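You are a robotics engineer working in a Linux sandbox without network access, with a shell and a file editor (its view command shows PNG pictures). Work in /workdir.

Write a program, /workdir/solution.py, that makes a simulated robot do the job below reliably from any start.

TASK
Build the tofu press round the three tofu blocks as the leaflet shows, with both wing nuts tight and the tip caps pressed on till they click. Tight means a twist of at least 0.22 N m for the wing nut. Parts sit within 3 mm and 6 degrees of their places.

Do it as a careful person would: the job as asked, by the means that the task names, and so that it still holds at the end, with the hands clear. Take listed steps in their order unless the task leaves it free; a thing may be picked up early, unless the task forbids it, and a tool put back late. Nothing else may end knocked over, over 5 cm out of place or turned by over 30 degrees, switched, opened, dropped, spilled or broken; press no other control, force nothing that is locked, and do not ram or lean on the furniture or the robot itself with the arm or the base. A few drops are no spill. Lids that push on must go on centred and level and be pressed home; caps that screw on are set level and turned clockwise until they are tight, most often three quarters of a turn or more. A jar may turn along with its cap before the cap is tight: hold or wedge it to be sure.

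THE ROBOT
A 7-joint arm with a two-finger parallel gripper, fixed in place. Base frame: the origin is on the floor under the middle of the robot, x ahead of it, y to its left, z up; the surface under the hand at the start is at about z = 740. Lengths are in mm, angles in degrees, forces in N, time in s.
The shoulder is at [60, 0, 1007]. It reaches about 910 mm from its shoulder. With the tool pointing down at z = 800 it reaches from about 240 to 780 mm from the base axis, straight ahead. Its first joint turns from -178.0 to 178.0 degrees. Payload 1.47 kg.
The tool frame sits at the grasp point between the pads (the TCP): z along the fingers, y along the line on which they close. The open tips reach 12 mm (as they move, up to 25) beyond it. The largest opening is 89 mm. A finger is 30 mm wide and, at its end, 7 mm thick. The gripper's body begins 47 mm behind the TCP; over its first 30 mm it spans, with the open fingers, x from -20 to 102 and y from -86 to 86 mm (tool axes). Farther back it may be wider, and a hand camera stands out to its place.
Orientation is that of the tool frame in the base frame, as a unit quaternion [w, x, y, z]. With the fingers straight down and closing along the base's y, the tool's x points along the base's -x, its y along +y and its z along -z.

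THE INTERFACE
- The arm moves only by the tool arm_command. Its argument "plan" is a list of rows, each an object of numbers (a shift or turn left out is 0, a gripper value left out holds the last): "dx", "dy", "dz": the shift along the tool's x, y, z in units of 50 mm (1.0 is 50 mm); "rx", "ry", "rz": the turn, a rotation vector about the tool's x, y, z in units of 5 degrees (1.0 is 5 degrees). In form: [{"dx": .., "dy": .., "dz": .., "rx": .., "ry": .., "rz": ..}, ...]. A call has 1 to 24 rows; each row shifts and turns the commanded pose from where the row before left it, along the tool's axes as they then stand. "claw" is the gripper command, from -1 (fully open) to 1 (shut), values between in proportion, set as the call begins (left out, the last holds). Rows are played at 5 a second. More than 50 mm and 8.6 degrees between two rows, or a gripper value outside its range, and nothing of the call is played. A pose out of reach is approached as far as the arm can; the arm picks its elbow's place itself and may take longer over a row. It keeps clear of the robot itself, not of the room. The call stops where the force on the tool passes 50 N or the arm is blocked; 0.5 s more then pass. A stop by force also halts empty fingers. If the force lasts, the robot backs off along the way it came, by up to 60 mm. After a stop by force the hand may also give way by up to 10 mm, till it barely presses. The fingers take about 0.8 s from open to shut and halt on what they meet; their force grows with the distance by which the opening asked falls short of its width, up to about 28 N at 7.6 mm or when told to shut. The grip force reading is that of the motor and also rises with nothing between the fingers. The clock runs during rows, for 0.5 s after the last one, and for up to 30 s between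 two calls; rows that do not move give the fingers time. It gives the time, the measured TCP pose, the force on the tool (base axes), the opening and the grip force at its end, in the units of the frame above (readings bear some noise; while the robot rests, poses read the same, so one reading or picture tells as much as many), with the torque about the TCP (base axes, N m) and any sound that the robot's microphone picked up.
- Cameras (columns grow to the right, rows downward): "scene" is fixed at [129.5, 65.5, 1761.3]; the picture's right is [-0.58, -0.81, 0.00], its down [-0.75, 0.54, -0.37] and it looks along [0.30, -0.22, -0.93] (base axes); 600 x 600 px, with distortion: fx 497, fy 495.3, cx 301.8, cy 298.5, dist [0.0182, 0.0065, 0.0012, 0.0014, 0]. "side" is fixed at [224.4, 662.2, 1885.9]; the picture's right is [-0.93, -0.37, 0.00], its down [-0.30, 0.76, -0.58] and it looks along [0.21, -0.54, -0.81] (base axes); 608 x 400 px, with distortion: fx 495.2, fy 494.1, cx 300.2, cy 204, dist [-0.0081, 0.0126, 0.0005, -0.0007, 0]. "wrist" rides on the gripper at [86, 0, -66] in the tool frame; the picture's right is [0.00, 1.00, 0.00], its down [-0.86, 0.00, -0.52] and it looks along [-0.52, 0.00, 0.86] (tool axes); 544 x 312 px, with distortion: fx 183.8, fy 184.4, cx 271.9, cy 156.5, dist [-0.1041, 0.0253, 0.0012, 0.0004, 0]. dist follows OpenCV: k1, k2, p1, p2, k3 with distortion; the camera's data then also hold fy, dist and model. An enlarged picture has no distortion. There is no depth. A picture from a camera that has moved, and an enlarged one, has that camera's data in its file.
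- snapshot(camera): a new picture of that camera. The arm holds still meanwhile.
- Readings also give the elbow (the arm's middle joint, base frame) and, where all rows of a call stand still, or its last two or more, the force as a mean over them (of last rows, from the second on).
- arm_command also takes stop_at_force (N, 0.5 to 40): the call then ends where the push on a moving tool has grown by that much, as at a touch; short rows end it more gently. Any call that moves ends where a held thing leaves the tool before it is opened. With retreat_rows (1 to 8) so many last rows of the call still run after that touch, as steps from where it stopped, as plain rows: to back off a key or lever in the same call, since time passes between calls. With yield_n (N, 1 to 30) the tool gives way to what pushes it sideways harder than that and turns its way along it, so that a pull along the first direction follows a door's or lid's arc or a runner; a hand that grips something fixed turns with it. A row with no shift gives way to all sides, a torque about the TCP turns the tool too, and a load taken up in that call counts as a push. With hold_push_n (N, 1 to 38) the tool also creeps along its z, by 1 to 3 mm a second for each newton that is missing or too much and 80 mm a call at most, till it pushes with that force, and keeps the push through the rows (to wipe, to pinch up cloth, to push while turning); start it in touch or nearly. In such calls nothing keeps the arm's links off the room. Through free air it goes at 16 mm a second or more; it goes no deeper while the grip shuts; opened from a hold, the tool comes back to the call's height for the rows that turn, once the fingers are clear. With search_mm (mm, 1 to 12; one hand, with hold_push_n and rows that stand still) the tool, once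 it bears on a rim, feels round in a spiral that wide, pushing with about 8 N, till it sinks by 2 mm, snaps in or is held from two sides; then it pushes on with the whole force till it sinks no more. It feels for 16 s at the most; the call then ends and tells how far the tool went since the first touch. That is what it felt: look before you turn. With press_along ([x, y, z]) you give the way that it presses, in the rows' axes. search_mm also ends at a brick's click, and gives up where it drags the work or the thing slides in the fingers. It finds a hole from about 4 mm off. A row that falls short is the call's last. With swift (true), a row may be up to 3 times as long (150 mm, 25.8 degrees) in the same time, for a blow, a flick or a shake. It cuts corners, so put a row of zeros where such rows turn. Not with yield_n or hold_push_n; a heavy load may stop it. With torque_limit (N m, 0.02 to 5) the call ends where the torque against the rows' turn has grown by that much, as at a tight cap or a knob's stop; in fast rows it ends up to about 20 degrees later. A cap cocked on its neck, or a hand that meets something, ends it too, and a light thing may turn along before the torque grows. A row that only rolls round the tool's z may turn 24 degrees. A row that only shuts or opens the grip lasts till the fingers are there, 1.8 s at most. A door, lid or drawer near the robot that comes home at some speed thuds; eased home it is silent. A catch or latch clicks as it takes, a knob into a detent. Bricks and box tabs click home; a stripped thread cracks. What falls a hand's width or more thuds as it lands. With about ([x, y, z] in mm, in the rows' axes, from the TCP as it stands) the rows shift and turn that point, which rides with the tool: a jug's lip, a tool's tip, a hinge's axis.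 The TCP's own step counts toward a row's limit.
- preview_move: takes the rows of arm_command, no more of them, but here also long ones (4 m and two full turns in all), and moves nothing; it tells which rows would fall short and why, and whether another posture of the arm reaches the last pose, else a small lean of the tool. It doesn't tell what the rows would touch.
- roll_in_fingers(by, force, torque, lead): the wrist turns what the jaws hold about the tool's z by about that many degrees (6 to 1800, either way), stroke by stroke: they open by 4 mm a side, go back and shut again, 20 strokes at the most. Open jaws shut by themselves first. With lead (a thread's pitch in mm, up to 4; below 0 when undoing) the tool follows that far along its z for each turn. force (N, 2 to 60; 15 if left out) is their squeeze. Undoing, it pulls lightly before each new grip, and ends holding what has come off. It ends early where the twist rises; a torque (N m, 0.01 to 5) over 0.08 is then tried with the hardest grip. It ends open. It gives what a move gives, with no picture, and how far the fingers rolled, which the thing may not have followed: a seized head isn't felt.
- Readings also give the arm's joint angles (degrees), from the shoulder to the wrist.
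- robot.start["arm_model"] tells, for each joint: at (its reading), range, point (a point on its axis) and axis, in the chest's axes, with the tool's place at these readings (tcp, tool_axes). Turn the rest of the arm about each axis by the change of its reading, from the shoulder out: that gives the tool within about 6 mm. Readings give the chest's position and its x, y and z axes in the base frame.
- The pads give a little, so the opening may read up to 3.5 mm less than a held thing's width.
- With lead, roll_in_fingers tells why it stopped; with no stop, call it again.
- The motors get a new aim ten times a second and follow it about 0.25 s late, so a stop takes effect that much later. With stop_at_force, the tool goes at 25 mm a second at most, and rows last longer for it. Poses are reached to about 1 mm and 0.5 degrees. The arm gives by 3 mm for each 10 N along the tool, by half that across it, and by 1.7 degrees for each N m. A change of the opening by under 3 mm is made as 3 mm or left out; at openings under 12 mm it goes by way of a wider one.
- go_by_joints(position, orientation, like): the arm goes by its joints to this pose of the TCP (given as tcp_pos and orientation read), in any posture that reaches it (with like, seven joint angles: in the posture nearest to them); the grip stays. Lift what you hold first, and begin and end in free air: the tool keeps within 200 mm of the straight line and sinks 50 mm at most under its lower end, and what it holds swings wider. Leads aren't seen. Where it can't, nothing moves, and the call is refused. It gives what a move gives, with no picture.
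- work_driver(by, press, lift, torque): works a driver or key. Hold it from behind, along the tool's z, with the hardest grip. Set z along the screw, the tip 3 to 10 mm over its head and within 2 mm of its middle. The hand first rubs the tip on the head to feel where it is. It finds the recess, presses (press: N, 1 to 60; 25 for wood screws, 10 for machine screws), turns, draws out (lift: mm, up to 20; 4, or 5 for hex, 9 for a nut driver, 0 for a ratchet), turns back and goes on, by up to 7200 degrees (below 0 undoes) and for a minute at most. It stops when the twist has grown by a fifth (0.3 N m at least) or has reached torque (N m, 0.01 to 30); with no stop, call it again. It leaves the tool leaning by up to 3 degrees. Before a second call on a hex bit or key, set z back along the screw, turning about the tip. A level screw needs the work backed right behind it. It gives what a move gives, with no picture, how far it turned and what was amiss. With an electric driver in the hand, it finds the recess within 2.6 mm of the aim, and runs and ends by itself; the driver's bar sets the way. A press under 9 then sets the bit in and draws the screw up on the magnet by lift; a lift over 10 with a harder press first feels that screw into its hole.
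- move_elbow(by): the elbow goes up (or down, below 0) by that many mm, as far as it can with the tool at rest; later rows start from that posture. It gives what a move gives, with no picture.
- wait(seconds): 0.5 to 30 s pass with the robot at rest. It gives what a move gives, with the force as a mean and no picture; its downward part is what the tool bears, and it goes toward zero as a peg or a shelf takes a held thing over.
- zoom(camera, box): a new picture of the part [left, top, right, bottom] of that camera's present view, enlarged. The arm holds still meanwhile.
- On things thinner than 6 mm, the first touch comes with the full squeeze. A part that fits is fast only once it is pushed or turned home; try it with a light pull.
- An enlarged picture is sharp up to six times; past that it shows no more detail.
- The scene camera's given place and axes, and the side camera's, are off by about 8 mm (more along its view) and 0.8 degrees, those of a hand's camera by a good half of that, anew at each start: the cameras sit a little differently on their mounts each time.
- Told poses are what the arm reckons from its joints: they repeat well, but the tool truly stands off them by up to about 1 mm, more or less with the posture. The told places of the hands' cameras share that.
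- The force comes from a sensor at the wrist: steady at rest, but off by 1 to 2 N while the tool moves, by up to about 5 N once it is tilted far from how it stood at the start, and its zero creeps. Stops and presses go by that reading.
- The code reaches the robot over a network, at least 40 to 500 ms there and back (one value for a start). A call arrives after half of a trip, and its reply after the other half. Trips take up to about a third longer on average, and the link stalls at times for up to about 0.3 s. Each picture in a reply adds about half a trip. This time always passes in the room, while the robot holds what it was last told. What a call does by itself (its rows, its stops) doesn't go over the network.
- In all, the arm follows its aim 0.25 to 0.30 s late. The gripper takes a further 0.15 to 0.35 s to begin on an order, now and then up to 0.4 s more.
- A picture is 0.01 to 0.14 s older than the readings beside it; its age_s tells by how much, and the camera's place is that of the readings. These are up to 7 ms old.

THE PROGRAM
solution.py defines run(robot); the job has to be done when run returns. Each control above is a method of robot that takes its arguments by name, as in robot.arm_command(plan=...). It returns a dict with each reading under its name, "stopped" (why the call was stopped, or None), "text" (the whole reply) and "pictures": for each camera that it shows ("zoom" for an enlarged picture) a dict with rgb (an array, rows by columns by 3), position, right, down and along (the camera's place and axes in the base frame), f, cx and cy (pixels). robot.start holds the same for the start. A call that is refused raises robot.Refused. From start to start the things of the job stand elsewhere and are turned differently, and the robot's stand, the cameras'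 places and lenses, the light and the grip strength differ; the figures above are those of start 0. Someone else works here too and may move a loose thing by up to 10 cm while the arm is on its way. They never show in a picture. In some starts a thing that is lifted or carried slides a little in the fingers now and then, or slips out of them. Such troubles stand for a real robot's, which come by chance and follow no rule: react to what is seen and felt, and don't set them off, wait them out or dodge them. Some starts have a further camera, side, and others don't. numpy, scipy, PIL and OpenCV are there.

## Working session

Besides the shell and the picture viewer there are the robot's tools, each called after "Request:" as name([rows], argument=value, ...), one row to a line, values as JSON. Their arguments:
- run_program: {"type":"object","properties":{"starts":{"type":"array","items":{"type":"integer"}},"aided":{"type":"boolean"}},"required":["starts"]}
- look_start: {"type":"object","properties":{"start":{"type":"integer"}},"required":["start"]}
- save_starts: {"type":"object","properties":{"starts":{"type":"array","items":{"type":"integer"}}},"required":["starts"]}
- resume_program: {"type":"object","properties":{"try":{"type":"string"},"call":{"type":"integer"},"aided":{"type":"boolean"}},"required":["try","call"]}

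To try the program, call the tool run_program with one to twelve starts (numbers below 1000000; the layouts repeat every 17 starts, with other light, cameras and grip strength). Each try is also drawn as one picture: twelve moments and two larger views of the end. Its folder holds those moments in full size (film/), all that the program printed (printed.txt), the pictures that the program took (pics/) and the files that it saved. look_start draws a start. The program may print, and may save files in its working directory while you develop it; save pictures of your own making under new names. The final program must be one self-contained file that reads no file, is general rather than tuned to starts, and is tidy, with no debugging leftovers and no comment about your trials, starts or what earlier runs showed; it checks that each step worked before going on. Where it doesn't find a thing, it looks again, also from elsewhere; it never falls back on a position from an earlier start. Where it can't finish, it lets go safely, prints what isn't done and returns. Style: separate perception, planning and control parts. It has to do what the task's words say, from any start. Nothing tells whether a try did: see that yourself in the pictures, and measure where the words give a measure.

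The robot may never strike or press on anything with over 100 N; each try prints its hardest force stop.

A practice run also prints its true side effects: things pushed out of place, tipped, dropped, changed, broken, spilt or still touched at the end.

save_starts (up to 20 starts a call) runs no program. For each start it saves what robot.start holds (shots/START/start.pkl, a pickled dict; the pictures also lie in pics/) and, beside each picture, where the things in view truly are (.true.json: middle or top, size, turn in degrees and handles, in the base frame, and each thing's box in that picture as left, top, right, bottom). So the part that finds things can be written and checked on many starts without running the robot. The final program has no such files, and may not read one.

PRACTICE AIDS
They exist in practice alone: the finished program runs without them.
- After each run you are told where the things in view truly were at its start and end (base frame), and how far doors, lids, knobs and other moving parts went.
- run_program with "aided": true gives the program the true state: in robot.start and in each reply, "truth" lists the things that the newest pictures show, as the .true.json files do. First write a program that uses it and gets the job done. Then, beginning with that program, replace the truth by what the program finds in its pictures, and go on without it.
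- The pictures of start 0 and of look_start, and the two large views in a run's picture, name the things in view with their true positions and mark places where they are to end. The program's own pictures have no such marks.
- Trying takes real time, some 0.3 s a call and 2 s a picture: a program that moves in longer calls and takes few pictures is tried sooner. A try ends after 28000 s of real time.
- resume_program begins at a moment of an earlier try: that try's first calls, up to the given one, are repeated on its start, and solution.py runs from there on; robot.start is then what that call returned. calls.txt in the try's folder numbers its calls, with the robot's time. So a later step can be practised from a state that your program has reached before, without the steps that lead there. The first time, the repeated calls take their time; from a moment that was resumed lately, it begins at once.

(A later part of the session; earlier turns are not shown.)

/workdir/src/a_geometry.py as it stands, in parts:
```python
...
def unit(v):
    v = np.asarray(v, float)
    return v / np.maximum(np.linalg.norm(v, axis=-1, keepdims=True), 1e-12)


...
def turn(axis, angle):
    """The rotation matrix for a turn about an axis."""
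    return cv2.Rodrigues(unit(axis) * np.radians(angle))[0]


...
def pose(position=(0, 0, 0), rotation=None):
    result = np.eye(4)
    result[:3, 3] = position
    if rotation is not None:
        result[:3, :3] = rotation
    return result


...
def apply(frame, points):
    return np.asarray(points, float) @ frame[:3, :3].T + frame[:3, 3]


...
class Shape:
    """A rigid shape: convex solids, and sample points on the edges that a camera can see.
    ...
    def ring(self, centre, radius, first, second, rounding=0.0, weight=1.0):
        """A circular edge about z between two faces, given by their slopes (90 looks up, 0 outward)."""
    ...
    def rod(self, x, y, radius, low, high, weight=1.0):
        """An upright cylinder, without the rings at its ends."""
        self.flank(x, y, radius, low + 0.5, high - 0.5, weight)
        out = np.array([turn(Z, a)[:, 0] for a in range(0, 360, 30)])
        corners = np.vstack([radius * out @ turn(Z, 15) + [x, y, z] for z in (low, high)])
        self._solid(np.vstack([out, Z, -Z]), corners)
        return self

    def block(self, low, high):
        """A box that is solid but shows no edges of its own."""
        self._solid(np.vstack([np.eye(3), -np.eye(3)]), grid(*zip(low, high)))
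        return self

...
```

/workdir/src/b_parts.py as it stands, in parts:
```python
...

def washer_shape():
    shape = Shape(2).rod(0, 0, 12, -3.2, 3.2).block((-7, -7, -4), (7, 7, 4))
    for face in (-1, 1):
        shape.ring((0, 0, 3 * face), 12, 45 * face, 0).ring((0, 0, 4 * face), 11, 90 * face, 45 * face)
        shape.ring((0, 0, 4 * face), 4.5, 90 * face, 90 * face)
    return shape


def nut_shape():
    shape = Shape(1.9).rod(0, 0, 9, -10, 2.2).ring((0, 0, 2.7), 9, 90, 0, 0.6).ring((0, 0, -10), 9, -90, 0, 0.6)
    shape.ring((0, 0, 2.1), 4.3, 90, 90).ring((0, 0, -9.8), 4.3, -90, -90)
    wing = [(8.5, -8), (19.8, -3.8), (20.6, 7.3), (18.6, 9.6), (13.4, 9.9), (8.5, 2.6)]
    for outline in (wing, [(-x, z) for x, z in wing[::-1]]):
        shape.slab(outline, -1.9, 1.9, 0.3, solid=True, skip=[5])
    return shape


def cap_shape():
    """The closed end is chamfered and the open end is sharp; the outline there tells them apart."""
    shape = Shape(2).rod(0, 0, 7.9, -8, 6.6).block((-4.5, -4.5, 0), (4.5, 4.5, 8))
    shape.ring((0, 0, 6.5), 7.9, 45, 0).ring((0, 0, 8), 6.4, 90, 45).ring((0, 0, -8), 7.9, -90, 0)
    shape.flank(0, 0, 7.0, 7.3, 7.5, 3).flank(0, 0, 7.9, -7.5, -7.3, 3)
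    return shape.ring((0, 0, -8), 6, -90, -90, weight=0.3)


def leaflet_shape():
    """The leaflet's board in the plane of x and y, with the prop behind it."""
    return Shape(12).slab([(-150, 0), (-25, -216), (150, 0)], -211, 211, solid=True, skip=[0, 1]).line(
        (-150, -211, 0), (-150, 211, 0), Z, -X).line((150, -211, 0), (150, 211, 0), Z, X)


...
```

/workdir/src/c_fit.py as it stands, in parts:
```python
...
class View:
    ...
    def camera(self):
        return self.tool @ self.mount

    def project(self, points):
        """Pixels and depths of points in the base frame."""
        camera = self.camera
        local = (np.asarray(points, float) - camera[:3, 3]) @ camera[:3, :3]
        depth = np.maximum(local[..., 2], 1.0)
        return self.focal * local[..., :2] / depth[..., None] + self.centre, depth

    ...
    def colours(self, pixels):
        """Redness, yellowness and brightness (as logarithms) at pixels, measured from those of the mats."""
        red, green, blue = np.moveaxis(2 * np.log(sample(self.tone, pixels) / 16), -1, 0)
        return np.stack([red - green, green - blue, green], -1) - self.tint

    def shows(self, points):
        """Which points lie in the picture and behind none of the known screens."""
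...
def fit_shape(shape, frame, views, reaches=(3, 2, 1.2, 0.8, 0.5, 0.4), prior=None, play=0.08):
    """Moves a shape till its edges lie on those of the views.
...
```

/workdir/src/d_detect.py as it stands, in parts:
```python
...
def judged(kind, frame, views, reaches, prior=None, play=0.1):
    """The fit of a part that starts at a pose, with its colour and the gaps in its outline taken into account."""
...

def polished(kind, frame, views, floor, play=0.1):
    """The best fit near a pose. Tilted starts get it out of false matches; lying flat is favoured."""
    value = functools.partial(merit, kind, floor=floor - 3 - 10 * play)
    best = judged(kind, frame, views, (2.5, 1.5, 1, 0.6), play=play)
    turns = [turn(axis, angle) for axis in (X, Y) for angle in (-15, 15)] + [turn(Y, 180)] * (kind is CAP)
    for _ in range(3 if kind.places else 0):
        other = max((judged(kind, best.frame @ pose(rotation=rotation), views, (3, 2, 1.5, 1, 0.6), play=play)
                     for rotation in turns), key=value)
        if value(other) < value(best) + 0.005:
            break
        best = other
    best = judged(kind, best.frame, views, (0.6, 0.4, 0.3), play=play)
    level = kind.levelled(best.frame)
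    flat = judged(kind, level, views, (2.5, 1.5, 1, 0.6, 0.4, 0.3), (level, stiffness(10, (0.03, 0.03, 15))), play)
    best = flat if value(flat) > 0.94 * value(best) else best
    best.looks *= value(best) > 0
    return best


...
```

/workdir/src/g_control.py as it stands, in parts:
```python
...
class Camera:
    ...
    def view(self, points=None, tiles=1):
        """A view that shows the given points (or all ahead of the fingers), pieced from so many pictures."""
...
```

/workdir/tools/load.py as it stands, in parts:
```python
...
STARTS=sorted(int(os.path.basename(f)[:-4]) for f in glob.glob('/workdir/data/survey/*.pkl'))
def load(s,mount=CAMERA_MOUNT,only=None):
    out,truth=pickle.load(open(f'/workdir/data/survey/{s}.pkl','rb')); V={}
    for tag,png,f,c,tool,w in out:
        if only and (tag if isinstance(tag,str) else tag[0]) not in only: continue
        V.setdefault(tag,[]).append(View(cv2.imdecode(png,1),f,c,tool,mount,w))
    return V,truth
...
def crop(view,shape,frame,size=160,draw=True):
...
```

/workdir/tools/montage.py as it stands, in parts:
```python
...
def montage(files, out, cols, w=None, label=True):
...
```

View /workdir/start0/pics/000_scene.png

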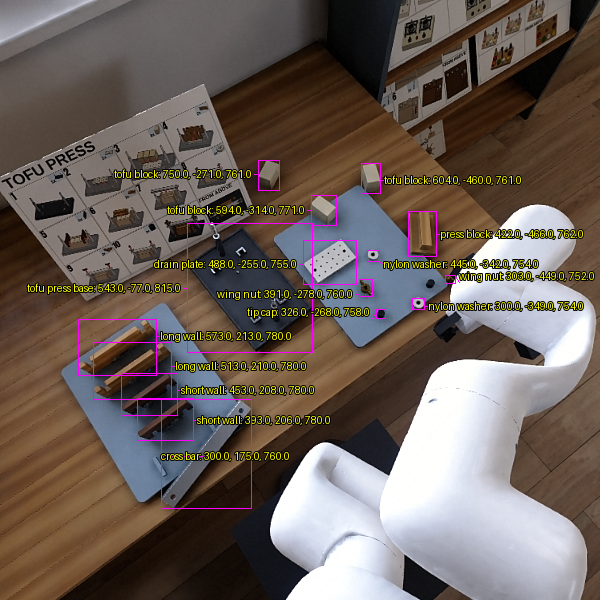

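```bash
cd /workdir && cat tools/dump.py tools/det.py tools/det0.py tools/montage.py src/explore.py; ls pics runs | head -60; python3 tools/dump.py | head -40
```

```text
import json,glob,pickle,sys
for s in range(17):
    th={}
    for f in glob.glob(f'shots/{s}/pics/*.true.json'):
        for t in json.load(open(f))['things']:
            th[(t['name'],tuple(t['centre']))]=t
    st=pickle.load(open(f'shots/{s}/start.pkl','rb'))
    print('== ',s,st['tcp_pos'],list(st['pictures']),st['pictures']['scene']['position'], st['chest position'], 'wf',st['pictures']['wrist']['f'], st['pictures']['wrist']['rgb'].shape)
    out=[]
    for k in sorted(th):
        t=th[k]
        nm={'tofu press base':'BASE','drain plate':'DP','tofu block':'T','long wall':'LW','short wall':'SW','press block':'PB','cross bar':'BAR','nylon washer':'W','wing nut':'N','tip cap':'C'}.get(t['name'],t['name'])
        out.append(f"{nm}({t['centre'][0]:.0f},{t['centre'][1]:.0f},{t['centre'][2]:.0f} y{t['yaw']:.0f}"+(f" t{t['tilt']}" if t['tilt'] else '')+')')
    print(' '.join(out))
sizes=set()
for f in glob.glob(f'shots/*/pics/*.true.json'):
    for t in json.load(open(f))['things']: sizes.add((t['name'],tuple(t['size']),tuple(sorted(t))))
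for s in sorted(sizes): print(s[:2])
print(set(s[2] for s in sizes))
from load import *
from d_detect import *
K={k.name:k for k in LEAFLET_ORDER}
R=pickle.load(open('../data/ref.pkl','rb'))
def one(s):
    V,truth=load(s,R[s]['mount']); B=R[s]['base']; out=[]; ims=[]; OUT=[]
    for vs in V.values():
        for v in vs: v.tint=R[s]['tint']; v.screens+=[(LEAFLET.shape,R[s]['leaflet'])]
    for k in LEAFLET_ORDER:
        if NAMES and k.name[:2] not in NAMES: continue
        ref=[f for n,f,e,c in R[s]['parts'] if n==k.name]; vs=V['walls'] if k in(LONG_WALL,SHORT_WALL,BAR) else V['far'] if k is TOFU else V['near']
        c=np.mean([v.on_level(np.array(v.rgb.shape[1::-1])/2,750) for v in vs],0); a=np.arange(-240,240,k.grain)
        if OVER: vs=V['over']
        spots=grid(a,a,(0,10,18) if k is BAR else (0,10))+[c[0],c[1],B[2,3]]; t0=time.process_time()
        fits=find(k,vs,spots,len(k.places),[(BASE.shape,B),(LEAFLET.shape,R[s]['leaflet'])]); t=time.process_time()-t0; n=len(k.places)
        txt=''
        for i,f in enumerate(fits[:n+1]):
            e=min(k.mismatch(f.frame,r) for r in ref); d=min(gap(f.frame,r)[0] for r in ref)
            txt+=f' {f.score*100:.0f}'
            cv=[V[t] for t in V if t[0]=='close' and np.linalg.norm(t[2]-f.frame[:3,3])<6]
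            if d>3 and k is not CAP: txt+=f'!!{d:.0f}'
            if cv and len(cv[0])>1:
                g=polished(k,f.frame,cv[0],B[2,3]); e=k.mismatch(f.frame,g.frame); txt+=f'>{g.score*100:.0f}'+(f'!{e:.0f}' if e>3 else ''); OUT.append((k.name,g.frame,g.score,[t for t in V if V[t] is cv[0]][0]))
                if e>4 or g.score<.45 or (k is CAP and g.frame[2,2]<.5): ims+=[crop(v,k.shape,g.frame,200,dr) for v,dr in zip(cv[0]*2,(1,1,0,0))]
        if len(fits)<n: txt+=' MISS'
        out.append(f'{k.name[:2]}{txt} ({t:.0f})')
    return f'{s} '+'  '.join(out),ims,OUT
OVER='over' in sys.argv; NAMES=[a for a in sys.argv[1:] if a!='over']
if __name__=='__main__':
    import multiprocessing as mp
    I=[]
    C={}
    for s,(txt,ims,o) in zip(STARTS,mp.Pool(2).imap(one,STARTS)): print(txt); I+=ims; C[s]=o
    if not NAMES: pickle.dump(C,open('../data/close.pkl','wb'))
    if I: montage(I[:64],'/tmp/m.png',8)
from load import *
from d_detect import *
R=pickle.load(open('../data/ref.pkl','rb'))
def spots(step,z=(740,),rmax=950):
    P=grid(np.arange(-900,1000,step),np.arange(-950,950,step),z); r=np.hypot(P[:,0]-60,P[:,1]); return P[(r>200)&(r<rmax)]
def one(s):
    V,truth=load(s,only=['over']); vs=V['over']; B=R[s]['base']; txt=f'{s} '
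    for v in vs:
        v.tint=mat_tint([v],spots(10)); t0=time.process_time()
        fits=find(BASE,[v],spots(BASE.grain),play=3); txt+=f"{[round(f.score*100) for f in fits]} e{BASE.mismatch(fits[0].frame,B):.0f} ({time.process_time()-t0:.0f}) " if fits else 'none '
    tint=mat_tint(vs,spots(10)); txt+=str(np.abs([v.tint-tint for v in vs]).max(0))
    for v in vs: v.mount=R[s]['mount']; v.tint=tint
    t0=time.process_time(); mats=find(MAT,vs,spots(MAT.grain,[B[2,3]]),2); txt+=f" mats {[(round(f.score*100),round(f.frame[2,3]-745,1).item()) for f in mats]} ({time.process_time()-t0:.0f})"
    t0=time.process_time(); L=find(LEAFLET,vs[1:2],spots(LEAFLET.grain,[B[2,3]],1100),play=2); txt+=f" leaf {[round(f.score*100) for f in L]} ({time.process_time()-t0:.0f})"
    L=judged(LEAFLET,L[0].frame,vs,(6,4,2,1)); txt+=f' {L.score:.2f} {L.frame[2,3]:.0f} {angle_between(L.frame[:3,0],Z):.0f}'
    return txt,show(vs[1],[(MAT.shape,f.frame) for f in mats[:2]]+[(LEAFLET.shape,L.frame)]),(s,[f.frame for f in mats[:2]],L.frame,tint)
if __name__=='__main__':
    import multiprocessing as mp
    I=[]
    for txt,im,(s,m,l,t) in mp.Pool(2).imap(one,STARTS): print(txt); I.append(im); R[s].update(mats=m,leaflet=l,tint=t)
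    montage(I,'/tmp/m.png',3,600); pickle.dump(R,open('../data/ref.pkl','wb'))
import sys, cv2, numpy as np
def montage(files, out, cols, w=None, label=True):
    ims=[cv2.imread(f) if isinstance(f,str) else f for f in files]
    if w: ims=[cv2.resize(i,(w,int(i.shape[0]*w/i.shape[1])),interpolation=cv2.INTER_AREA) for i in ims]
    H=max(i.shape[0] for i in ims); W=max(i.shape[1] for i in ims)
    rows=(len(ims)+cols-1)//cols
    o=np.zeros((rows*H,cols*W,3),np.uint8)
    for k,i in enumerate(ims):
        i=i.copy()
        if label and isinstance(files[k],str): cv2.putText(i,'/'.join(files[k].split('/')[-3:]).replace('pics/','').replace('.png',''),(3,12),0,0.4,(0,255,255),1)
        o[k//cols*H:k//cols*H+i.shape[0],k%cols*W:k%cols*W+i.shape[1]]=i
    cv2.imwrite(out,o)
if __name__=='__main__':
    montage(sys.argv[4:],sys.argv[1],int(sys.argv[2]),int(sys.argv[3]) or None)
import pickle, time, numpy as np
from scipy.spatial.transform import Rotation as Rot
def q_of(R):
    x,y,z,w=Rot.from_matrix(R).as_quat(); return [float(w),float(x),float(y),float(z)]
def R_of(q): return Rot.from_quat([q[1],q[2],q[3],q[0]]).as_matrix()
def down(yaw,pitch=0,roll=0):
    c,s=np.cos(np.radians(yaw)),np.sin(np.radians(yaw))
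    return np.array([[c,s,0],[s,-c,0],[0,0,-1.]])@Rot.from_euler('YX',[pitch,roll],degrees=True).as_matrix()
CAM=np.array([86,0,-66.]); AL=np.array([-.5175,0,.8557]); DN=np.array([-.8557,0,-.5175])
class X:
    def __init__(s,robot): s.r=robot; s.last=robot.start; s.shots=[]; s.truth=robot.start.get('truth')
    @property
    def p(s): return np.array(s.last['tcp_pos'])
    @property
    def R(s): return R_of(s.last['orientation'])
    def jump(s,p,R):
        a=np.degrees(np.arctan2(p[1],p[0]-60)); yaw=np.degrees(np.arctan2(R[1,0],R[0,0]))
        s.last=s.r.go_by_joints(position=[float(v) for v in p],orientation=q_of(R),like=[a,0,0,110,0,70,float(np.clip((a-yaw+180)%360-180,-170,170))]); return s.last
    def move(s,p,R=None,step=40,**k):
        R=s.R if R is None else R
        p0,R0=s.p,s.R; rv=Rot.from_matrix(R0.T@R).as_rotvec(); d=np.array(p)-p0
        n=int(max(1,np.ceil(np.linalg.norm(d)/step),np.ceil(np.degrees(np.linalg.norm(rv))/8)))
        rows=[]
        for i in range(n):
            l=(R0@Rot.from_rotvec(rv*i/n).as_matrix()).T@d/n/50; w=np.degrees(rv)/n/5
            rows.append(dict(zip(('dx','dy','dz','rx','ry','rz'),map(float,(*l,*w)))))
        for i in range(0,n,24):
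            s.last=s.r.arm_command(plan=rows[i:i+24],**k)
            if s.last['stopped']: print('STOP',s.last['stopped']); break
        return s.last
    def grip(s,w):
        s.last=s.r.arm_command(plan=[{}],claw=float(np.clip(1-w/44.4,-1,1))); return s.last
    def shot(s,tag,z=2,at=(272,120)):
        w,h=272/z,156/z; u=np.clip(at[0],w,544-w); v=np.clip(at[1],h,312-h)
        r=s.r.zoom(camera='wrist',box=[float(u-w),float(v-h),float(u+w),float(v+h)])
        s.truth=r.get('truth')
        s.shots.append(dict(tag=tag,pic=r['pictures']['zoom'],p=s.p,R=s.R,q=s.last['joint angles'],w=s.last['grip_width'],truth=s.truth))
    def view(s,tag,P,yaw,pitch,dist,z,roll=0):
        R=down(yaw,pitch,roll); d=AL-0.3*DN; d/=np.linalg.norm(d)
        p=np.array(P)-R@(CAM+d*dist)
        s.move(p,R); s.shot(tag,z,(272,102))
    def say(s,t=''):
        l=s.last; print(t,l['clock'],l['tcp_pos'],'F',l.get('mean force',l['wrist_force']),'T',l['torque'],'w',l['grip_width'],l['grasp_force'],l['stopped'],[ (k,l[k]) for k in l if k not in ('stopped','text','clock','tcp_pos','orientation','wrist_force','torque','grip_width','grasp_force','joint angles','elbow','chest position','chest axes','truth','pictures','arm_model','mean force',"joints allow a turn about the tool's z of")])
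    def save(s,n): pickle.dump(s.shots,open(n,'wb'))
pics:

runs:
011_start0
011_start16
012_start17
012_start18
012_start19
013_start20
013_start21
013_start22
013_start23
013_start24
013_start25
013_start26
013_start28
013_start29
013_start30
013_start31
013_start32
==  0 [199.1, -298.8, 991.6] ['scene', 'wrist', 'side'] [ 129.5   65.5 1761.3] [-0.0, -0.1, 1007.1] wf 183.8 (312, 544, 3)
BAR(300,175,760 y107 t29) DP(488,-255,755 y-90) LW(513,210,780 y-88) LW(573,213,780 y-88) W(300,-349,754 y161) W(445,-342,754 y37) PB(422,-466,762 y142 t7) SW(393,206,780 y-88) SW(453,208,780 y-88) C(326,-268,758 y117) T(594,-314,771 y104) T(604,-460,761 y-114) T(750,-271,761 y-149) BASE(543,-77,815 y3) N(303,-449,752 y85 t17) N(391,-278,760 y176)
==  1 [372.9, -119.4, 1090.7] ['scene', 'wrist', 'side'] [ 330.2  114.1 1829.6] [-0.0, -0.0, 1007.1] wf 183.8 (312, 544, 3)
BAR(201,432,761 y159 t7) DP(580,209,755 y-136) LW(248,640,780 y-37) LW(284,688,780 y-37) W(467,100,754 y170) W(532,76,754 y-125) PB(730,81,766 y81) SW(177,544,780 y-37) SW(213,592,780 y-37) C(649,-35,758 y-94) T(677,301,771 y82) T(704,228,771 y150) T(768,280,761 y-143) BASE(490,409,815 y143) N(569,103,760 y115) N(682,11,760 y126)
==  2 [373.6, -117.6, 1074.3] ['scene', 'wrist', 'side'] [ 560.6 -398.2 1780.9] [0.1, 0.1, 1007.0] wf 183.8 (312, 544, 3)
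BAR(291,260,764 y-79) DP(407,-199,755 y159) LW(468,295,780 y-79) LW(527,307,780 y-79) W(239,-200,751 y161 t47) W(421,-300,754 y-53) PB(438,-378,766 y0) SW(350,272,780 y-79) SW(409,284,780 y-79) C(295,-283,758 y-103) T(535,-215,771 y70) T(539,-306,771 y-18) T(673,-302,761 y113) BASE(425,-18,815 y-11) N(249,-449,752 y-71 t17) N(341,-465,750 y114)
==  3 [432.7, 116.6, 1005.7] ['scene', 'wrist', 'side'] [ 386.  -273.8 2115.1] [-0.0, 0.0, 1007.2] wf 183.8 (312, 544, 3)
BAR(170,456,764 y-37) DP(653,175,755 y-45) LW(279,599,780 y-37) LW(315,647,780 y-37) W(491,55,751 y83 t45) W(740,-45,744 y-42) PB(789,58,766 y-145) SW(206,504,780 y-37) SW(242,551,780 y-37) C(630,-68,758 y126) T(738,259,771 y-53) T(747,190,771 y-45) T(881,182,761 y-45) BASE(517,364,815 y-38) N(568,67,760 y-45) N(677,15,760 y-96)
==  4 [403.1, 16.7, 1059.6] ['scene', 'wrist', 'side'] [ 400.5   -2.3 1836.4] [-0.1, 0.1, 1006.9] wf 183.8 (312, 544, 3)
BAR(152,362,752 y-56 t25) DP(667,94,755 y-45) LW(328,503,780 y-58) LW(379,535,780 y-58) W(494,-7,754 y-14) W(585,84,754 y31) PB(781,-30,766 y-31) SW(227,439,780 y-58) SW(277,471,780 y-58) C(653,-69,758 y116) T(742,230,766 y106 t12) T(824,50,771 y-175) T(868,296,761 y98) BASE(536,278,815 y77) N(563,-71,760 y81) N(661,6,760 y-128)
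==  5 [452.4, -261.8, 1059.5] ['scene', 'wrist', 'side'] [ 161.   283.4 1775.1] [-0.0, -0.2, 1007.1] wf 183.8 (312, 544, 3)
BAR(359,326,764 y-95) DP(488,-255,755 y-90) LW(538,309,780 y-95) LW(598,303,780 y-95) W(289,-326,751 y-114 t49) W(368,-213,754 y143) PB(411,-412,766 y-56) SW(419,320,780 y-95) SW(479,314,780 y-95) C(430,-247,758 y85) T(506,-372,771 y-43) T(607,-230,771 y-179) T(624,-318,769 y129 t17) BASE(533,-25,815 y127) N(316,-234,760 y-40) N(391,-289,760 y-10)
==  6 [373.8, -117.7, 1067.8] ['scene', 'wrist', 'side'] [ 411.9   14.4 1815. ] [-0.1, 0.0, 1007.2] wf 183.8 (312, 544, 3)
BAR(55,521,764 y-56) DP(521,162,755 y-78) LW(204,623,780 y-56) LW(253,657,780 y-56) W(479,71,754 y-159) W(498,11,754 y130) PB(648,113,766 y45) SW(105,555,780 y-56) SW(154,589,780 y-56) C(679,68,758 y-114) T(595,305,771 y-112) T(686,281,767 y84 t13) T(784,282,761 y-40) BASE(397,339,815 y28) N(395,110,760 y45) N(568,-76,750 y-164)
==  7 [366.1, 154.5, 1075.2] ['scene', 'wrist', 'side'] [ 314.8  -30.8 2167.4] [0.1, -0.3, 1007.0] wf 183.8 (312, 544, 3)
BAR(90,557,764 y-54) DP(596,235,755 y-45) LW(237,661,780 y-54) LW(286,696,780 y-54) W(489,180,754 y78) W(537,22,754 y78) PB(689,52,763 y-119 t11) SW(139,592,780 y-54) SW(188,627,780 y-54) C(570,-26,748 y132 t90) T(617,325,771 y-106) T(692,351,766 y-56 t12) T(781,223,771 y85) BASE(384,358,815 y175) N(534,204,760 y-47) N(591,148,760 y151)
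==  8 [434.4, -158.2, 1044.8] ['scene', 'wrist', 'side'] [  28.9 -101.4 2174. ] [0.0, 0.0, 1006.9] wf 183.8 (312, 544, 3)
BAR(346,195,762 y-57 t24) DP(487,-354,755 y-90) LW(546,240,780 y-72) LW(603,259,780 y-72) W(361,-559,744 y-19) W(421,-305,754 y125) PB(493,-566,762 y-117 t7) SW(431,204,780 y-72) SW(488,222,780 y-72) C(391,-444,758 y-113) T(560,-395,771 y-171) T(656,-331,761 y159) T(686,-472,761 y-93) BASE(422,-128,815 y-158) N(309,-396,760 y-171) N(314,-312,760 y-17)
==  9 [382.4, -85.8, 1086.6] ['scene', 'wrist', 'side'] [ -58.6 -153.4 2130.4] [0.0, 0.0, 1007.0] wf 183.8 (312, 544, 3)
BAR(336,127,764 y-89) DP(454,-391,755 y50) LW(516,131,780 y-89) LW(576,133,780 y-89) W(287,-366,750 y-42 t37) W(336,-386,754 y33) PB(488,-528,766 y0) SW(396,128,780 y-89) SW(456,130,780 y-89) C(464,-598,748 y2 t90) T(541,-623,755 y-99 t90) T(642,-351,761 y-41) T(728,-482,761 y41) BASE(523,-190,815 y-90) N(316,-458,760 y-5) N(346,-560,760 y-17)
==  10 [218.8, -288.5, 1019.0] ['scene', 'wrist', 'side'] [ 213.7  184.4 1867.9] [-0.1, -0.1, 1006.9] wf 183.8 (312, 544, 3)
BAR(357,324,764 y-94) DP(488,-255,755 y-90) LW(537,313,780 y-94) LW(597,309,780 y-94) W(316,-202,754 y-11) W(471,-407,754 y-115) PB(313,-453,763 y151 t9) SW(417,320,780 y-94) SW(477,317,780 y-94) C(425,-198,758 y-1) T(545,-464,761 y-93) T(627,-211,768 y79 t16) T(663,-387,761 y112) BASE(533,-25,815 y31) N(316,-346,760 y93) N(365,-312,760 y154)
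==  11 [418.0, -198.8, 1060.9] ['scene', 'wrist', 'side'] [  32.  -317.3 2171. ] [-0.0, 0.0, 1007.1] wf 183.8 (312, 544, 3)
BAR(360,301,762 y86 t27) DP(496,-208,755 y-153) LW(513,261,780 y-94) LW(573,257,780 y-94) W(348,-261,754 y-146) W(382,-318,754 y106) PB(450,-464,762 y-31 t8) SW(394,268,780 y-94) SW(453,265,780 y-94) C(296,-412,758 y-27) T(642,-220,761 y-178) T(687,-448,761 y-54) T(715,-332,761 y0) BASE(491,-17,815 y-164) N(437,-368,760 y-154) N(490,-296,760 y-20)
==  12 [362.4, -147.2, 1090.5] ['scene', 'wrist', 'side'] [ 125.  -761.7 1385.8] [0.2, -0.2, 1007.0] wf 183.8 (312, 544, 3)
BAR(326,240,764 y91) DP(488,-255,755 y-90) LW(517,225,780 y-83) LW(577,232,780 y-83) W(392,-207,754 y6) W(400,-300,754 y-5) PB(488,-378,766 y0) SW(398,209,780 y-83) SW(458,217,780 y-83) C(368,-400,758 y-123) T(664,-344,761 y143) T(691,-252,761 y71) T(760,-347,761 y63) BASE(470,-40,815 y-178) N(334,-246,760 y151) N(465,-450,749 y176 t90)
==  13 [104.7, 471.2, 1013.1] ['scene', 'wrist', 'side'] [ 409.  -124.9 2103.4] [0.1, 0.2, 1006.9] wf 183.8 (312, 544, 3)
BAR(48,494,751 y132 t25) DP(559,275,755 y-43) LW(209,654,780 y-48) LW(254,694,780 y-48) W(520,39,751 y43 t43) W(558,183,754 y52) PB(683,132,764 y56 t15) SW(121,573,780 y-48) SW(165,613,780 y-48) C(432,206,758 y-178) T(686,366,765 y-109 t20) T(719,278,771 y165) T(795,258,765 y64 t24) BASE(393,432,815 y40) N(410,122,749 y-43 t90) N(590,71,760 y-132)
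==  14 [460.5, -46.5, 1027.8] ['scene', 'wrist', 'side'] [  47.7  277.3 1802.6] [0.0, 0.0, 1006.9] wf 183.8 (312, 544, 3)
BAR(181,409,764 y-30) DP(596,165,755 y-45) LW(271,565,780 y-30) LW(301,617,780 y-30) W(459,111,754 y137) W(533,89,754 y172) PB(683,78,766 y45) SW(211,461,780 y-30) SW(241,513,780 y-30) C(575,60,758 y-81) T(707,298,755 y-164 t90) T(769,230,755 y-154 t90) T(833,86,755 y-15 t90) BASE(410,260,815 y39) N(646,6,760 y135) N(721,20,754 y141 t36)
==  15 [398.4, 118.5, 1065.7] ['scene', 'wrist', 'side'] [  22.  -107.7 2163.4] [0.2, -0.1, 1006.9] wf 183.8 (312, 544, 3)
BAR(301,292,764 y-97) DP(327,-465,751 y96 t7) LW(480,269,780 y-97) LW(540,262,780 y-97) W(238,-280,751 y111 t43) W(418,-382,754 y22) PB(414,-295,766 y96) SW(361,284,780 y-97) SW(420,277,780 y-97) C(317,-207,758 y101) T(488,-469,761 y-3) T(585,-310,767 y-108 t15) T(597,-226,761 y-12) BASE(485,-48,815 y165) N(335,-330,760 y79) N(436,-465,750 y169)
==  16 [421.5, 30.6, 1092.7] ['scene', 'wrist', 'side'] [ 228.1  137.2 2190.6] [-0.1, 0.1, 1006.9] wf 183.8 (312, 544, 3)
BAR(135,604,764 y-36) DP(596,306,755 y-45) LW(241,750,780 y-36) LW(276,798,780 y-36) W(492,238,754 y9) W(651,194,754 y79) PB(649,71,762 y39 t11) SW(170,653,780 y-36) SW(206,701,780 y-36) C(704,182,758 y39) T(631,376,771 y33) T(745,298,771 y55) T(772,450,761 y-41) BASE(381,430,815 y-170) N(585,119,760 y-82) N(620,217,760 y-137)
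('cross bar', (226.0, 28.0, 12.0))
('cross bar', (226.0, 28.0, 12.0))
('drain plate', (104.0, 56.0, 10.0))
('long wall', (150.0, 10.0, 60.0))
('long wall', (150.0, 10.0, 60.0))
('nylon washer', (23.0, 23.0, 8.0))
```

```bash
cd /workdir && python3 tools/dump.py | tail -18; ls data data/survey runs/011_start0 runs/011_start0/pics | head -70; cat tools/leaf.py
```

```text
('cross bar', (226.0, 28.0, 12.0))
('drain plate', (104.0, 56.0, 10.0))
('long wall', (150.0, 10.0, 60.0))
('long wall', (150.0, 10.0, 60.0))
('nylon washer', (23.0, 23.0, 8.0))
('nylon washer', (23.0, 23.0, 8.0))
('press block', (104.0, 56.0, 32.0))
('press block', (104.0, 56.0, 32.0))
('short wall', (102.0, 10.0, 60.0))
('short wall', (102.0, 10.0, 60.0))
('tip cap', (16.0, 16.0, 16.0))
('tip cap', (16.0, 16.0, 16.0))
('tofu block', (31.0, 50.0, 42.0))
('tofu block', (31.0, 50.0, 42.0))
('tofu press base', (250.0, 150.0, 150.0))
('wing nut', (41.0, 17.0, 20.0))
('wing nut', (41.0, 17.0, 20.0))
{('centre', 'foot_top_z', 'name', 'size', 'tilt', 'yaw'), ('box', 'centre', 'foot_top_z', 'name', 'size', 'tilt', 'yaw')}
data:
close.pkl
exp1.pkl
exp2.pkl
geo0.pkl
hand.pkl
he0.npy
ref.pkl
survey

data/survey:
17.pkl
18.pkl
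19.pkl
20.pkl
21.pkl
22.pkl
23.pkl
24.pkl
25.pkl
26.pkl
28.pkl
29.pkl
30.pkl
31.pkl
32.pkl

runs/011_start0:
calls.txt
film
film.png
pics
printed.txt
solution.py
survey.pkl

runs/011_start0/pics:
000_scene.json
000_scene.png
000_side.json
000_side.png
000_wrist.json
000_wrist.png
003_zoom.json
003_zoom.png
005_zoom.json
005_zoom.png
008_zoom.json
008_zoom.png
009_zoom.json
009_zoom.png
013_zoom.json
013_zoom.png
015_zoom.json
015_zoom.png
018_zoom.json
018_zoom.png
020_zoom.json
020_zoom.png
024_zoom.json
024_zoom.png
025_zoom.json
025_zoom.png
029_zoom.json
029_zoom.png
030_zoom.json
030_zoom.png
033_zoom.json
033_zoom.png
035_zoom.json
from load import *
from d_detect import *
from scipy.optimize import least_squares
R=pickle.load(open('../data/ref.pkl','rb')); ims=[]
for s in STARTS:
    V,truth=load(s,R[s]['mount'],['over']); B=R[s]['base']; vs=V['over']
    tint=mat_tint(vs,grid(np.arange(-500,500,10),np.arange(-500,500,10),[10])+B[:3,3])
    for v in vs: v.tint=tint
    v=vs[1]; H,W=v.rgb.shape[:2]; px=grid(range(H),range(W))[:,::-1].reshape(H,W,2)
    c=v.colours(px); m=((c[...,0]>.07)&(c[...,0]<.27)&(c[...,1]>.07)&(c[...,1]<.27)&(c[...,2]>-.6)).astype(np.uint8)
    # mats on ortho
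    a=np.arange(-600,600,2.); P=grid(a,a,[10])+B[:3,3]
    L=np.max([likeness(u,u.project(P)[0],'mat')*u.shows(P) for u in vs],0).reshape(len(a),-1)
    L2=np.nanmedian([np.where(u.shows(P),likeness(u,u.project(P)[0],'mat'),np.nan) for u in vs],0).reshape(len(a),-1)
    cs=cv2.findContours(cv2.morphologyEx((L2>.5).astype(np.uint8),cv2.MORPH_OPEN,np.ones((3,3))),cv2.RETR_EXTERNAL,cv2.CHAIN_APPROX_NONE)[0]
    print(s,[(np.sort(cv2.minAreaRect(c)[1])*2).round() for c in cs if cv2.contourArea(c)>3000])
    if s in (17,23,28): 
        im=show(v); ims.append(im)
        for x in range(0,W,50): cv2.putText(im,str(x),(x,10),0,.3,(0,255,255)); 
        pts=cv2.goodFeaturesToTrack(cv2.GaussianBlur(v.rgb[:,:,2],(0,0),1),1,0.01,5)
montage(ims,'/tmp/m.png',1)
```

```bash
cd /workdir/tools && cat > /tmp/caps.py <<'E'
import sys; sys.path.insert(0,'/workdir/tools')
from load import *
from d_detect import *
R=pickle.load(open('/workdir/data/ref.pkl','rb')); C=pickle.load(open('/workdir/data/close.pkl','rb')); ims=[]
for s in (17,20,24,26,30):
    V,truth=load(s,R[s]['mount'],['close'])
    for n,f,sc,tag in C[s]:
        if n=='tip cap':
            for v in V[tag]:
                a=crop(v,CAP.shape,f,240,False); ims.append((255*(a/255)**.6).astype(np.uint8))
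V,truth=load(19,R[19]['mount'],['close'])
for n,f,sc,tag in C[19]:
    if n=='nylon washer': ims.append(crop(V[tag][0],WASHER.shape,f,240,False))
montage(ims,'/tmp/m.png',4)
E
python3 /tmp/caps.py
```

```text
(no output)
```

View /tmp/m.png

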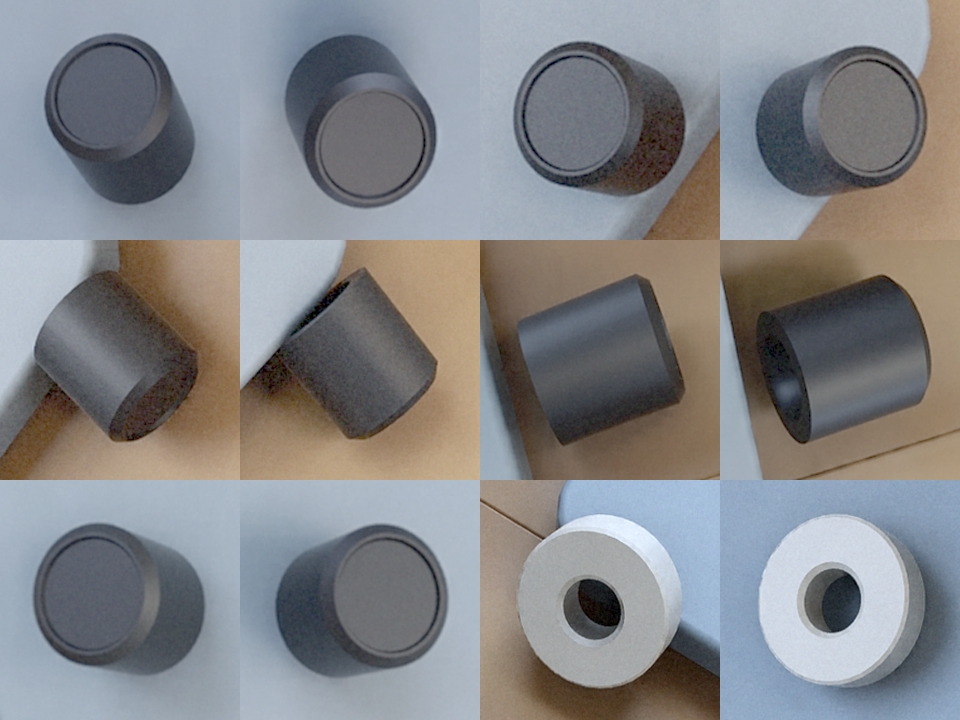

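```bash
cd /workdir/tools && cat > dims.py <<'E'
from load import *
from d_detect import *
R=pickle.load(open('/workdir/data/ref.pkl','rb')); C=pickle.load(open('/workdir/data/close.pkl','rb'))
def capm(R,zc,rt,rg,H,rb):
    s=Shape(2).rod(0,0,R,-8,zc).block((-4.5,-4.5,0),(4.5,4.5,H))
    s.ring((0,0,zc),R,45,0).ring((0,0,H),rt,90,45).ring((0,0,-8),R,-90,0).ring((0,0,H),rg,90,90,weight=.5)
    return s.ring((0,0,-8),rb,-90,-90,weight=.5)
def wash(R,zc,rt,rh,H):
    s=Shape(2).rod(0,0,R,-zc,zc).block((-7,-7,-H),(7,7,H))
    for f in (-1,1): s.ring((0,0,zc*f),R,45*f,0).ring((0,0,H*f),rt,90*f,45*f).ring((0,0,(H-.3)*f),rh,90*f,90*f)
    return s
name,make,p={'cap':('tip cap',capm,[7.9,6.6,6.6,5.8,8,5.5]),'washer':('nylon washer',wash,[12.1,3.3,11.4,4.4,4])}[sys.argv[1]]
D=[]
for s in STARTS:
    V,truth=load(s,R[s]['mount'],['close'])
    for n,f,sc,tag in C[s]:
        if n==name:
            if n=='tip cap' and f[2,2]<-.9: f=f@pose(rotation=turn(Y,180))
            f=f.copy(); f[2,3]=tag[2][2]+.3
            D.append([fit_shape(make(*p),f,V[tag]).frame,V[tag],tag[2][2]+R[s]['base'][2,3]-740])
D=D[:16]
def sc(p):
    m=make(*p); F=[fit_shape(m,f,v,(.8,.5,.4,.3)) for f,v,z in D]; return np.mean([f.edges for f in F]),np.mean([f.frame[2,3]-d[2] for f,d in zip(F,D)])
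best=sc(p); print(best)
for step in (.3,.15,.07):
    for i in range(len(p)):
        for d in (step,-step):
            while True:
                q=list(p); q[i]+=d; s=sc(q)
                if s[0]>best[0]: best,p=s,q
                else: break
    print(np.round(p,2),best)
E
python3 dims.py cap > /tmp/a & python3 dims.py washer; wait; cat /tmp/a
```

```text
(np.float64(0.6721302897976775), np.float64(-0.6435441236019557))
[12.1  3.3 12.   4.4  3.7] (np.float64(0.7177071239689151), np.float64(-0.6416467849554621))
[12.1   3.45 12.    4.55  3.7 ] (np.float64(0.7274499237922014), np.float64(-0.7851516519665935))
[12.1   3.45 12.07  4.48  3.56] (np.float64(0.7307242465977772), np.float64(-0.7458963381184205))
(np.float64(0.674082110149283), np.float64(-0.7446876312733897))
[7.9 6.9 6.3 5.8 8.  5.5] (np.float64(0.677849726724722), np.float64(-0.9454673084577204))
[7.75 7.2  6.45 5.8  8.   5.65] (np.float64(0.6941500357130043), np.float64(-0.8607771836943281))
[7.75 7.2  6.38 5.87 7.86 5.65] (np.float64(0.6961820931329138), np.float64(-0.8408831635959132))
```

```bash
cd /workdir && python3 - <<'E'
import re
p='src/b_parts.py'; s=open(p).read()
a=s.index('def washer_shape'); b=s.index('def nut_shape')
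s=s[:a]+'''def washer_shape():
    shape = Shape(2).rod(0, 0, 12.05, -3.5, 3.5).block((-8, -8, -4), (8, 8, 4))
    for face in (-1, 1):
        shape.ring((0, 0, 3.5 * face), 12.05, 90 * face, 0).ring((0, 0, 3.4 * face), 4.45, 90 * face, 90 * face)
    return shape


'''+s[b:]
a=s.index('def cap_shape'); b=s.index('def leaflet_shape')
s=s[:a]+'''def cap_shape():
    """The closed end is chamfered and the open end is sharp; the outline there tells them apart."""
    shape = Shape(2).rod(0, 0, 7.8, -8, 7).block((-4.5, -4.5, 0), (4.5, 4.5, 8))
    shape.ring((0, 0, 7), 7.8, 45, 0).ring((0, 0, 8), 6.5, 90, 45).ring((0, 0, -8), 7.8, -90, 0)
    return shape.ring((0, 0, 8), 5.8, 90, 90, weight=0.4).ring((0, 0, -8), 5.6, -90, -90, weight=0.4)


'''+s[b:]
open(p,'w').write(s)
E
cd tools && python3 resid.py ti ny | cut -c1-400
```

```text
17  cap 0.70/0.69 t0
18  cap 0.68/0.66 t0
19  cap 0.73/0.70 t0
20  cap 0.69/0.67 t0
21  cap 0.72/0.70 t0
22  ny 0.68 tilt 47.5/49 cap 0.63/0.62 t0
23  cap 0.62/0.62 t0
24  cap 0.51/0.49 t90
25  cap 0.69/0.67 t0
26  cap 0.59/0.53 t90
28  cap 0.68/0.66 t0
29  cap 0.70/0.68 t0
30  cap 0.69/0.68 t0
31  cap 0.71/0.71 t0
32  ny 0.74 tilt 41.3/43 cap 0.70/0.69 t0

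nylon washer: ['12','side'] -0.01~0.15 ['12','side']o -0.01~0.12 [12,0]o 0.15~0.16 [12,2]o 0.14~0.17 dz -0.69~0.37
tip cap: ['8','side']o -0.00~0.12 [6,8] -0.03~0.24 [7,8] -0.09~0.20 [8,-8]o -0.07~0.12 [8,7] 0.03~0.15 [8,7]o 0.02~0.07 dz -0.79~0.42
```

```bash
cd /workdir/tools && cat > /tmp/caps.py <<'E'
import sys; sys.path.insert(0,'/workdir/tools')
from load import *
from d_detect import *
R=pickle.load(open('/workdir/data/ref.pkl','rb')); C=pickle.load(open('/workdir/data/close.pkl','rb')); ims=[]
circle=np.array([turn(Z,a)[:,0] for a in range(0,360,15)])
for s in STARTS:
    V,truth=load(s,R[s]['mount'],['close']); t=''
    for n,f,sc,tag in C[s]:
        if n=='tip cap':
            f=polished(CAP,f,V[tag],740).frame
            for v in V[tag]:
                c=unit(v.camera[:3,3]-f[:3,3])@f[:3,2]; e=np.sign(c)
                b=lambda r: v.colours(v.project(apply(f,r*circle+8*e*Z))[0])[:,2]
                inner=np.mean([b(r) for r in (2.5,3,3.5,4)],0).reshape(8,3).mean(1)
                t+=f' | {c:.2f} rim-in {np.median(b(6.4))-inner.min():.2f} ptp {np.ptp(inner):.2f}'
    print(s,t)
E
python3 /tmp/caps.py
```

```text
17  | 0.90 rim-in -0.16 ptp 0.05 | 0.93 rim-in -0.16 ptp 0.05
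18  | 0.91 rim-in -0.11 ptp 0.04 | 0.92 rim-in -0.17 ptp 0.05
19  | 0.91 rim-in -0.10 ptp 0.06 | 0.91 rim-in -0.10 ptp 0.05
20  | 0.93 rim-in -0.23 ptp 0.08 | 0.90 rim-in -0.10 ptp 0.04
21  | 0.92 rim-in -0.26 ptp 0.03 | 0.91 rim-in -0.11 ptp 0.06
22  | 0.92 rim-in -0.21 ptp 0.06 | 0.90 rim-in -0.12 ptp 0.07
23  | 0.91 rim-in -0.06 ptp 0.09 | 0.91 rim-in -0.19 ptp 0.07
24  | 0.38 rim-in 0.14 ptp 0.05 | -0.17 rim-in 1.40 ptp 0.78
25  | 0.90 rim-in -0.29 ptp 0.09 | 0.93 rim-in -0.11 ptp 0.03
26  | 0.07 rim-in 0.54 ptp 0.75 | -0.33 rim-in 0.30 ptp 1.06
28  | 0.90 rim-in -0.12 ptp 0.05 | 0.92 rim-in -0.06 ptp 0.05
29  | 0.91 rim-in -0.19 ptp 0.04 | 0.92 rim-in -0.23 ptp 0.06
30  | 0.91 rim-in -0.17 ptp 0.06 | 0.92 rim-in -0.21 ptp 0.05
31  | 0.92 rim-in -0.14 ptp 0.06 | 0.91 rim-in -0.05 ptp 0.10
32  | 0.91 rim-in -0.09 ptp 0.06 | 0.91 rim-in -0.09 ptp 0.06
```

```bash
cd /workdir && python3 - <<'E'
p='src/d_detect.py'; s=open(p).read()
s=s.replace(''' for angle in (-15, 15)] + [turn(Y, 180)] * (kind is CAP)''',''' for angle in (-15, 15)]''')
s=s.replace('''    best = judged(kind, best.frame, views, (0.6, 0.4, 0.3), play=play)
''','''    frame = cap_right_way_round(best.frame, views) if kind is CAP else best.frame
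    best = judged(kind, frame, views, (0.8, 0.5, 0.3), play=play)
''')
s=s.replace('''def polished(''','''def cap_right_way_round(frame, views):
    """A cap's pose with its ends told apart: the closed end is evenly bright and the bore is not."""
    facing = [unit(view.camera[:3, 3] - frame[:3, 3]) @ frame[:3, 2] for view in views]
    best = int(np.argmax([abs(f) * view.shows(frame[None, :3, 3])[0] for f, view in zip(facing, views)]))
    disc = np.array([[turn(Z, a) @ [r, 0, 8 * np.sign(facing[best])] for r in (2.5, 3, 3.5)] for a in range(0, 360, 15)])
    sectors = views[best].colours(views[best].project(apply(frame, disc))[0])[..., 2].reshape(8, -1).mean(1)
    return frame if (np.ptp(sectors) < 0.22) == (facing[best] > 0) else frame @ pose(rotation=turn(Y, 180))


def polished(''')
open(p,'w').write(s)
E
cd tools && time python3 det.py over dr to lo sh pr cr ny wi ti | cut -c1-330
```

```text
17 dr 69>69 (1)  to 64>62 60>65 59>64 (3)  lo 65>62 65 (4)  sh 38!!61 MISS (4)  pr 50>52 (2)  cr MISS (4)  ny 64>68 61>64 (2)  wi 60>59!3 55>60 (3)  ti 63>70 62 (2)
18 dr 67!!6 (1)  to 64>66 62>65 62>61 (3)  lo 59>65 55 (5)  sh 59 57>56 (4)  pr 63>60 (2)  cr 73>80!3 (3)  ny 71>66 66>60 (3)  wi 56>64 47>59 (4)  ti 64>68!3 55 (2)
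19 dr 80>85 (1)  to 70>65 68>66 53>62 (3)  lo 67 67>70 (4)  sh 67 64>60 (2)  pr 60>62 (2)  cr 54!!4>75!35 (2)  ny 66!!4>70!4 64>68 (3)  wi 65>60 62>60 (2)  ti 68>73 66 (2)
20 dr 70>73 (1)  to 67>62 63>60 53>62 (3)  lo 58 51>63 (4)  sh 59>61 57 (3)  pr 55>52 (2)  cr 66>74!15 (2)  ny 76!!5 73>72!3 (2)  wi 61>58!9 55>61 (5)  ti 64>69!3 44 (3)
21 dr 68>76 (1)  to 54>63 53>61!3 51>67 (4)  lo 62 61>62 (4)  sh 65 61>56 (3)  pr 59>49!3 (2)  cr 53 (2)  ny 73>72 71>67 (2)  wi 59>63!8 55>61 (2)  ti 67>71 52 (2)
22 dr 67>65 (1)  to 64>60 61>62!4 55!!3>55!4 (3)  lo 61 60>56 (4)  sh 63>59 58 (3)  pr 47>51 (3)  cr 58!!13 (2)  ny 67>66 64>68 (2)  wi 41>59!8 37>60 (3)  ti 65>64 53 (2)
23 dr 64>79 (1)  to 70>70 68>65 52>64 (3)  lo 67 59>57 (5)  sh 60 48!!60 (4)  pr 54>55 (2)  cr 71>66 (2)  ny 67>65 60>66 (2)  wi 61>59 52>62 (3)  ti 66 63>63 (2)
24 dr 75>80 (1)  to 67>67 64>64 58>68 (3)  lo 67 64>64 (5)  sh 68 66>68 (3)  pr 61>60!3 (2)  cr 72>69 (3)  ny 74!!6 72>70 (2)  wi 53>66 52>63 (4)  ti 58>52 46 (3)
25 dr 69>75 (1)  to 67>60 46>61 46>62 (4)  lo 62!!4 53>64!4 (4)  sh 55!!3>53 47 (4)  pr 53>58 (2)  cr MISS (3)  ny 77>66!8 71>66 (2)  wi 48>59 45>61 (4)  ti 65>69 60 (2)
26 dr 74>84 (1)  to 69>65 65>65 65>44 (3)  lo 63!!4 62>65 (3)  sh 63!!4 60!!4>61!3 (2)  pr 62>57 (2)  cr MISS (3)  ny 71>75 65>69 (2)  wi 71>64 63>65 (3)  ti 67 64>59 (2)
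28 dr 72>80 (1)  to 73>72 70>70 61>66 (3)  lo 68!!3 65!!3>62 (4)  sh 50!!64 42!!123 (5)  pr 49>56!3 (2)  cr 72!!5>68!6 (2)  ny 65>71 64>71 (2)  wi 59>68 49>60 (2)  ti 63>68 61 (2)
29 dr 66>71 (1)  to 60>68 51>59 46>56!10 (5)  lo 58 56>61 (4)  sh 59 45!!61 (5)  pr 55>57 (2)  cr 68>65 (3)  ny 67>62 61>59 (2)  wi 48>64 48>53!8 (2)  ti 63>70 46 (3)
30 dr 67>67 (1)  to 60>57 57>64 53>62 (4)  lo 59 53>58 (6)  sh 59 58>51 (4)  pr 57>60 (2)  cr MISS (5)  ny 64>57 61!!4>73!8 (2)  wi 60>56 58>61!9 (3)  ti 71>69 70 (2)
31 dr 74>82 (1)  to 72>72 70>71!3 62>70!4 (3)  lo 65 55!!3>61 (5)  sh 65!!4 60!!5>66!4 (3)  pr 62>56 (2)  cr 67>75 (3)  ny 73>73 63>70 (2)  wi 57>61 46!!3>55!6 (7)  ti 76 76>71 (2)
32 dr 71>84 (1)  to 76>72 74>68 73>69 (3)  lo 70>64 69 (3)  sh 64 59>57 (3)  pr 67>59 (2)  cr 53!!28 (2)  ny 70>74 66>66!13 (2)  wi 63>63 42>44 (6)  ti 73>70 66 (2)
real	3m23.579s
user	6m29.197s
sys	0m3.006s
```

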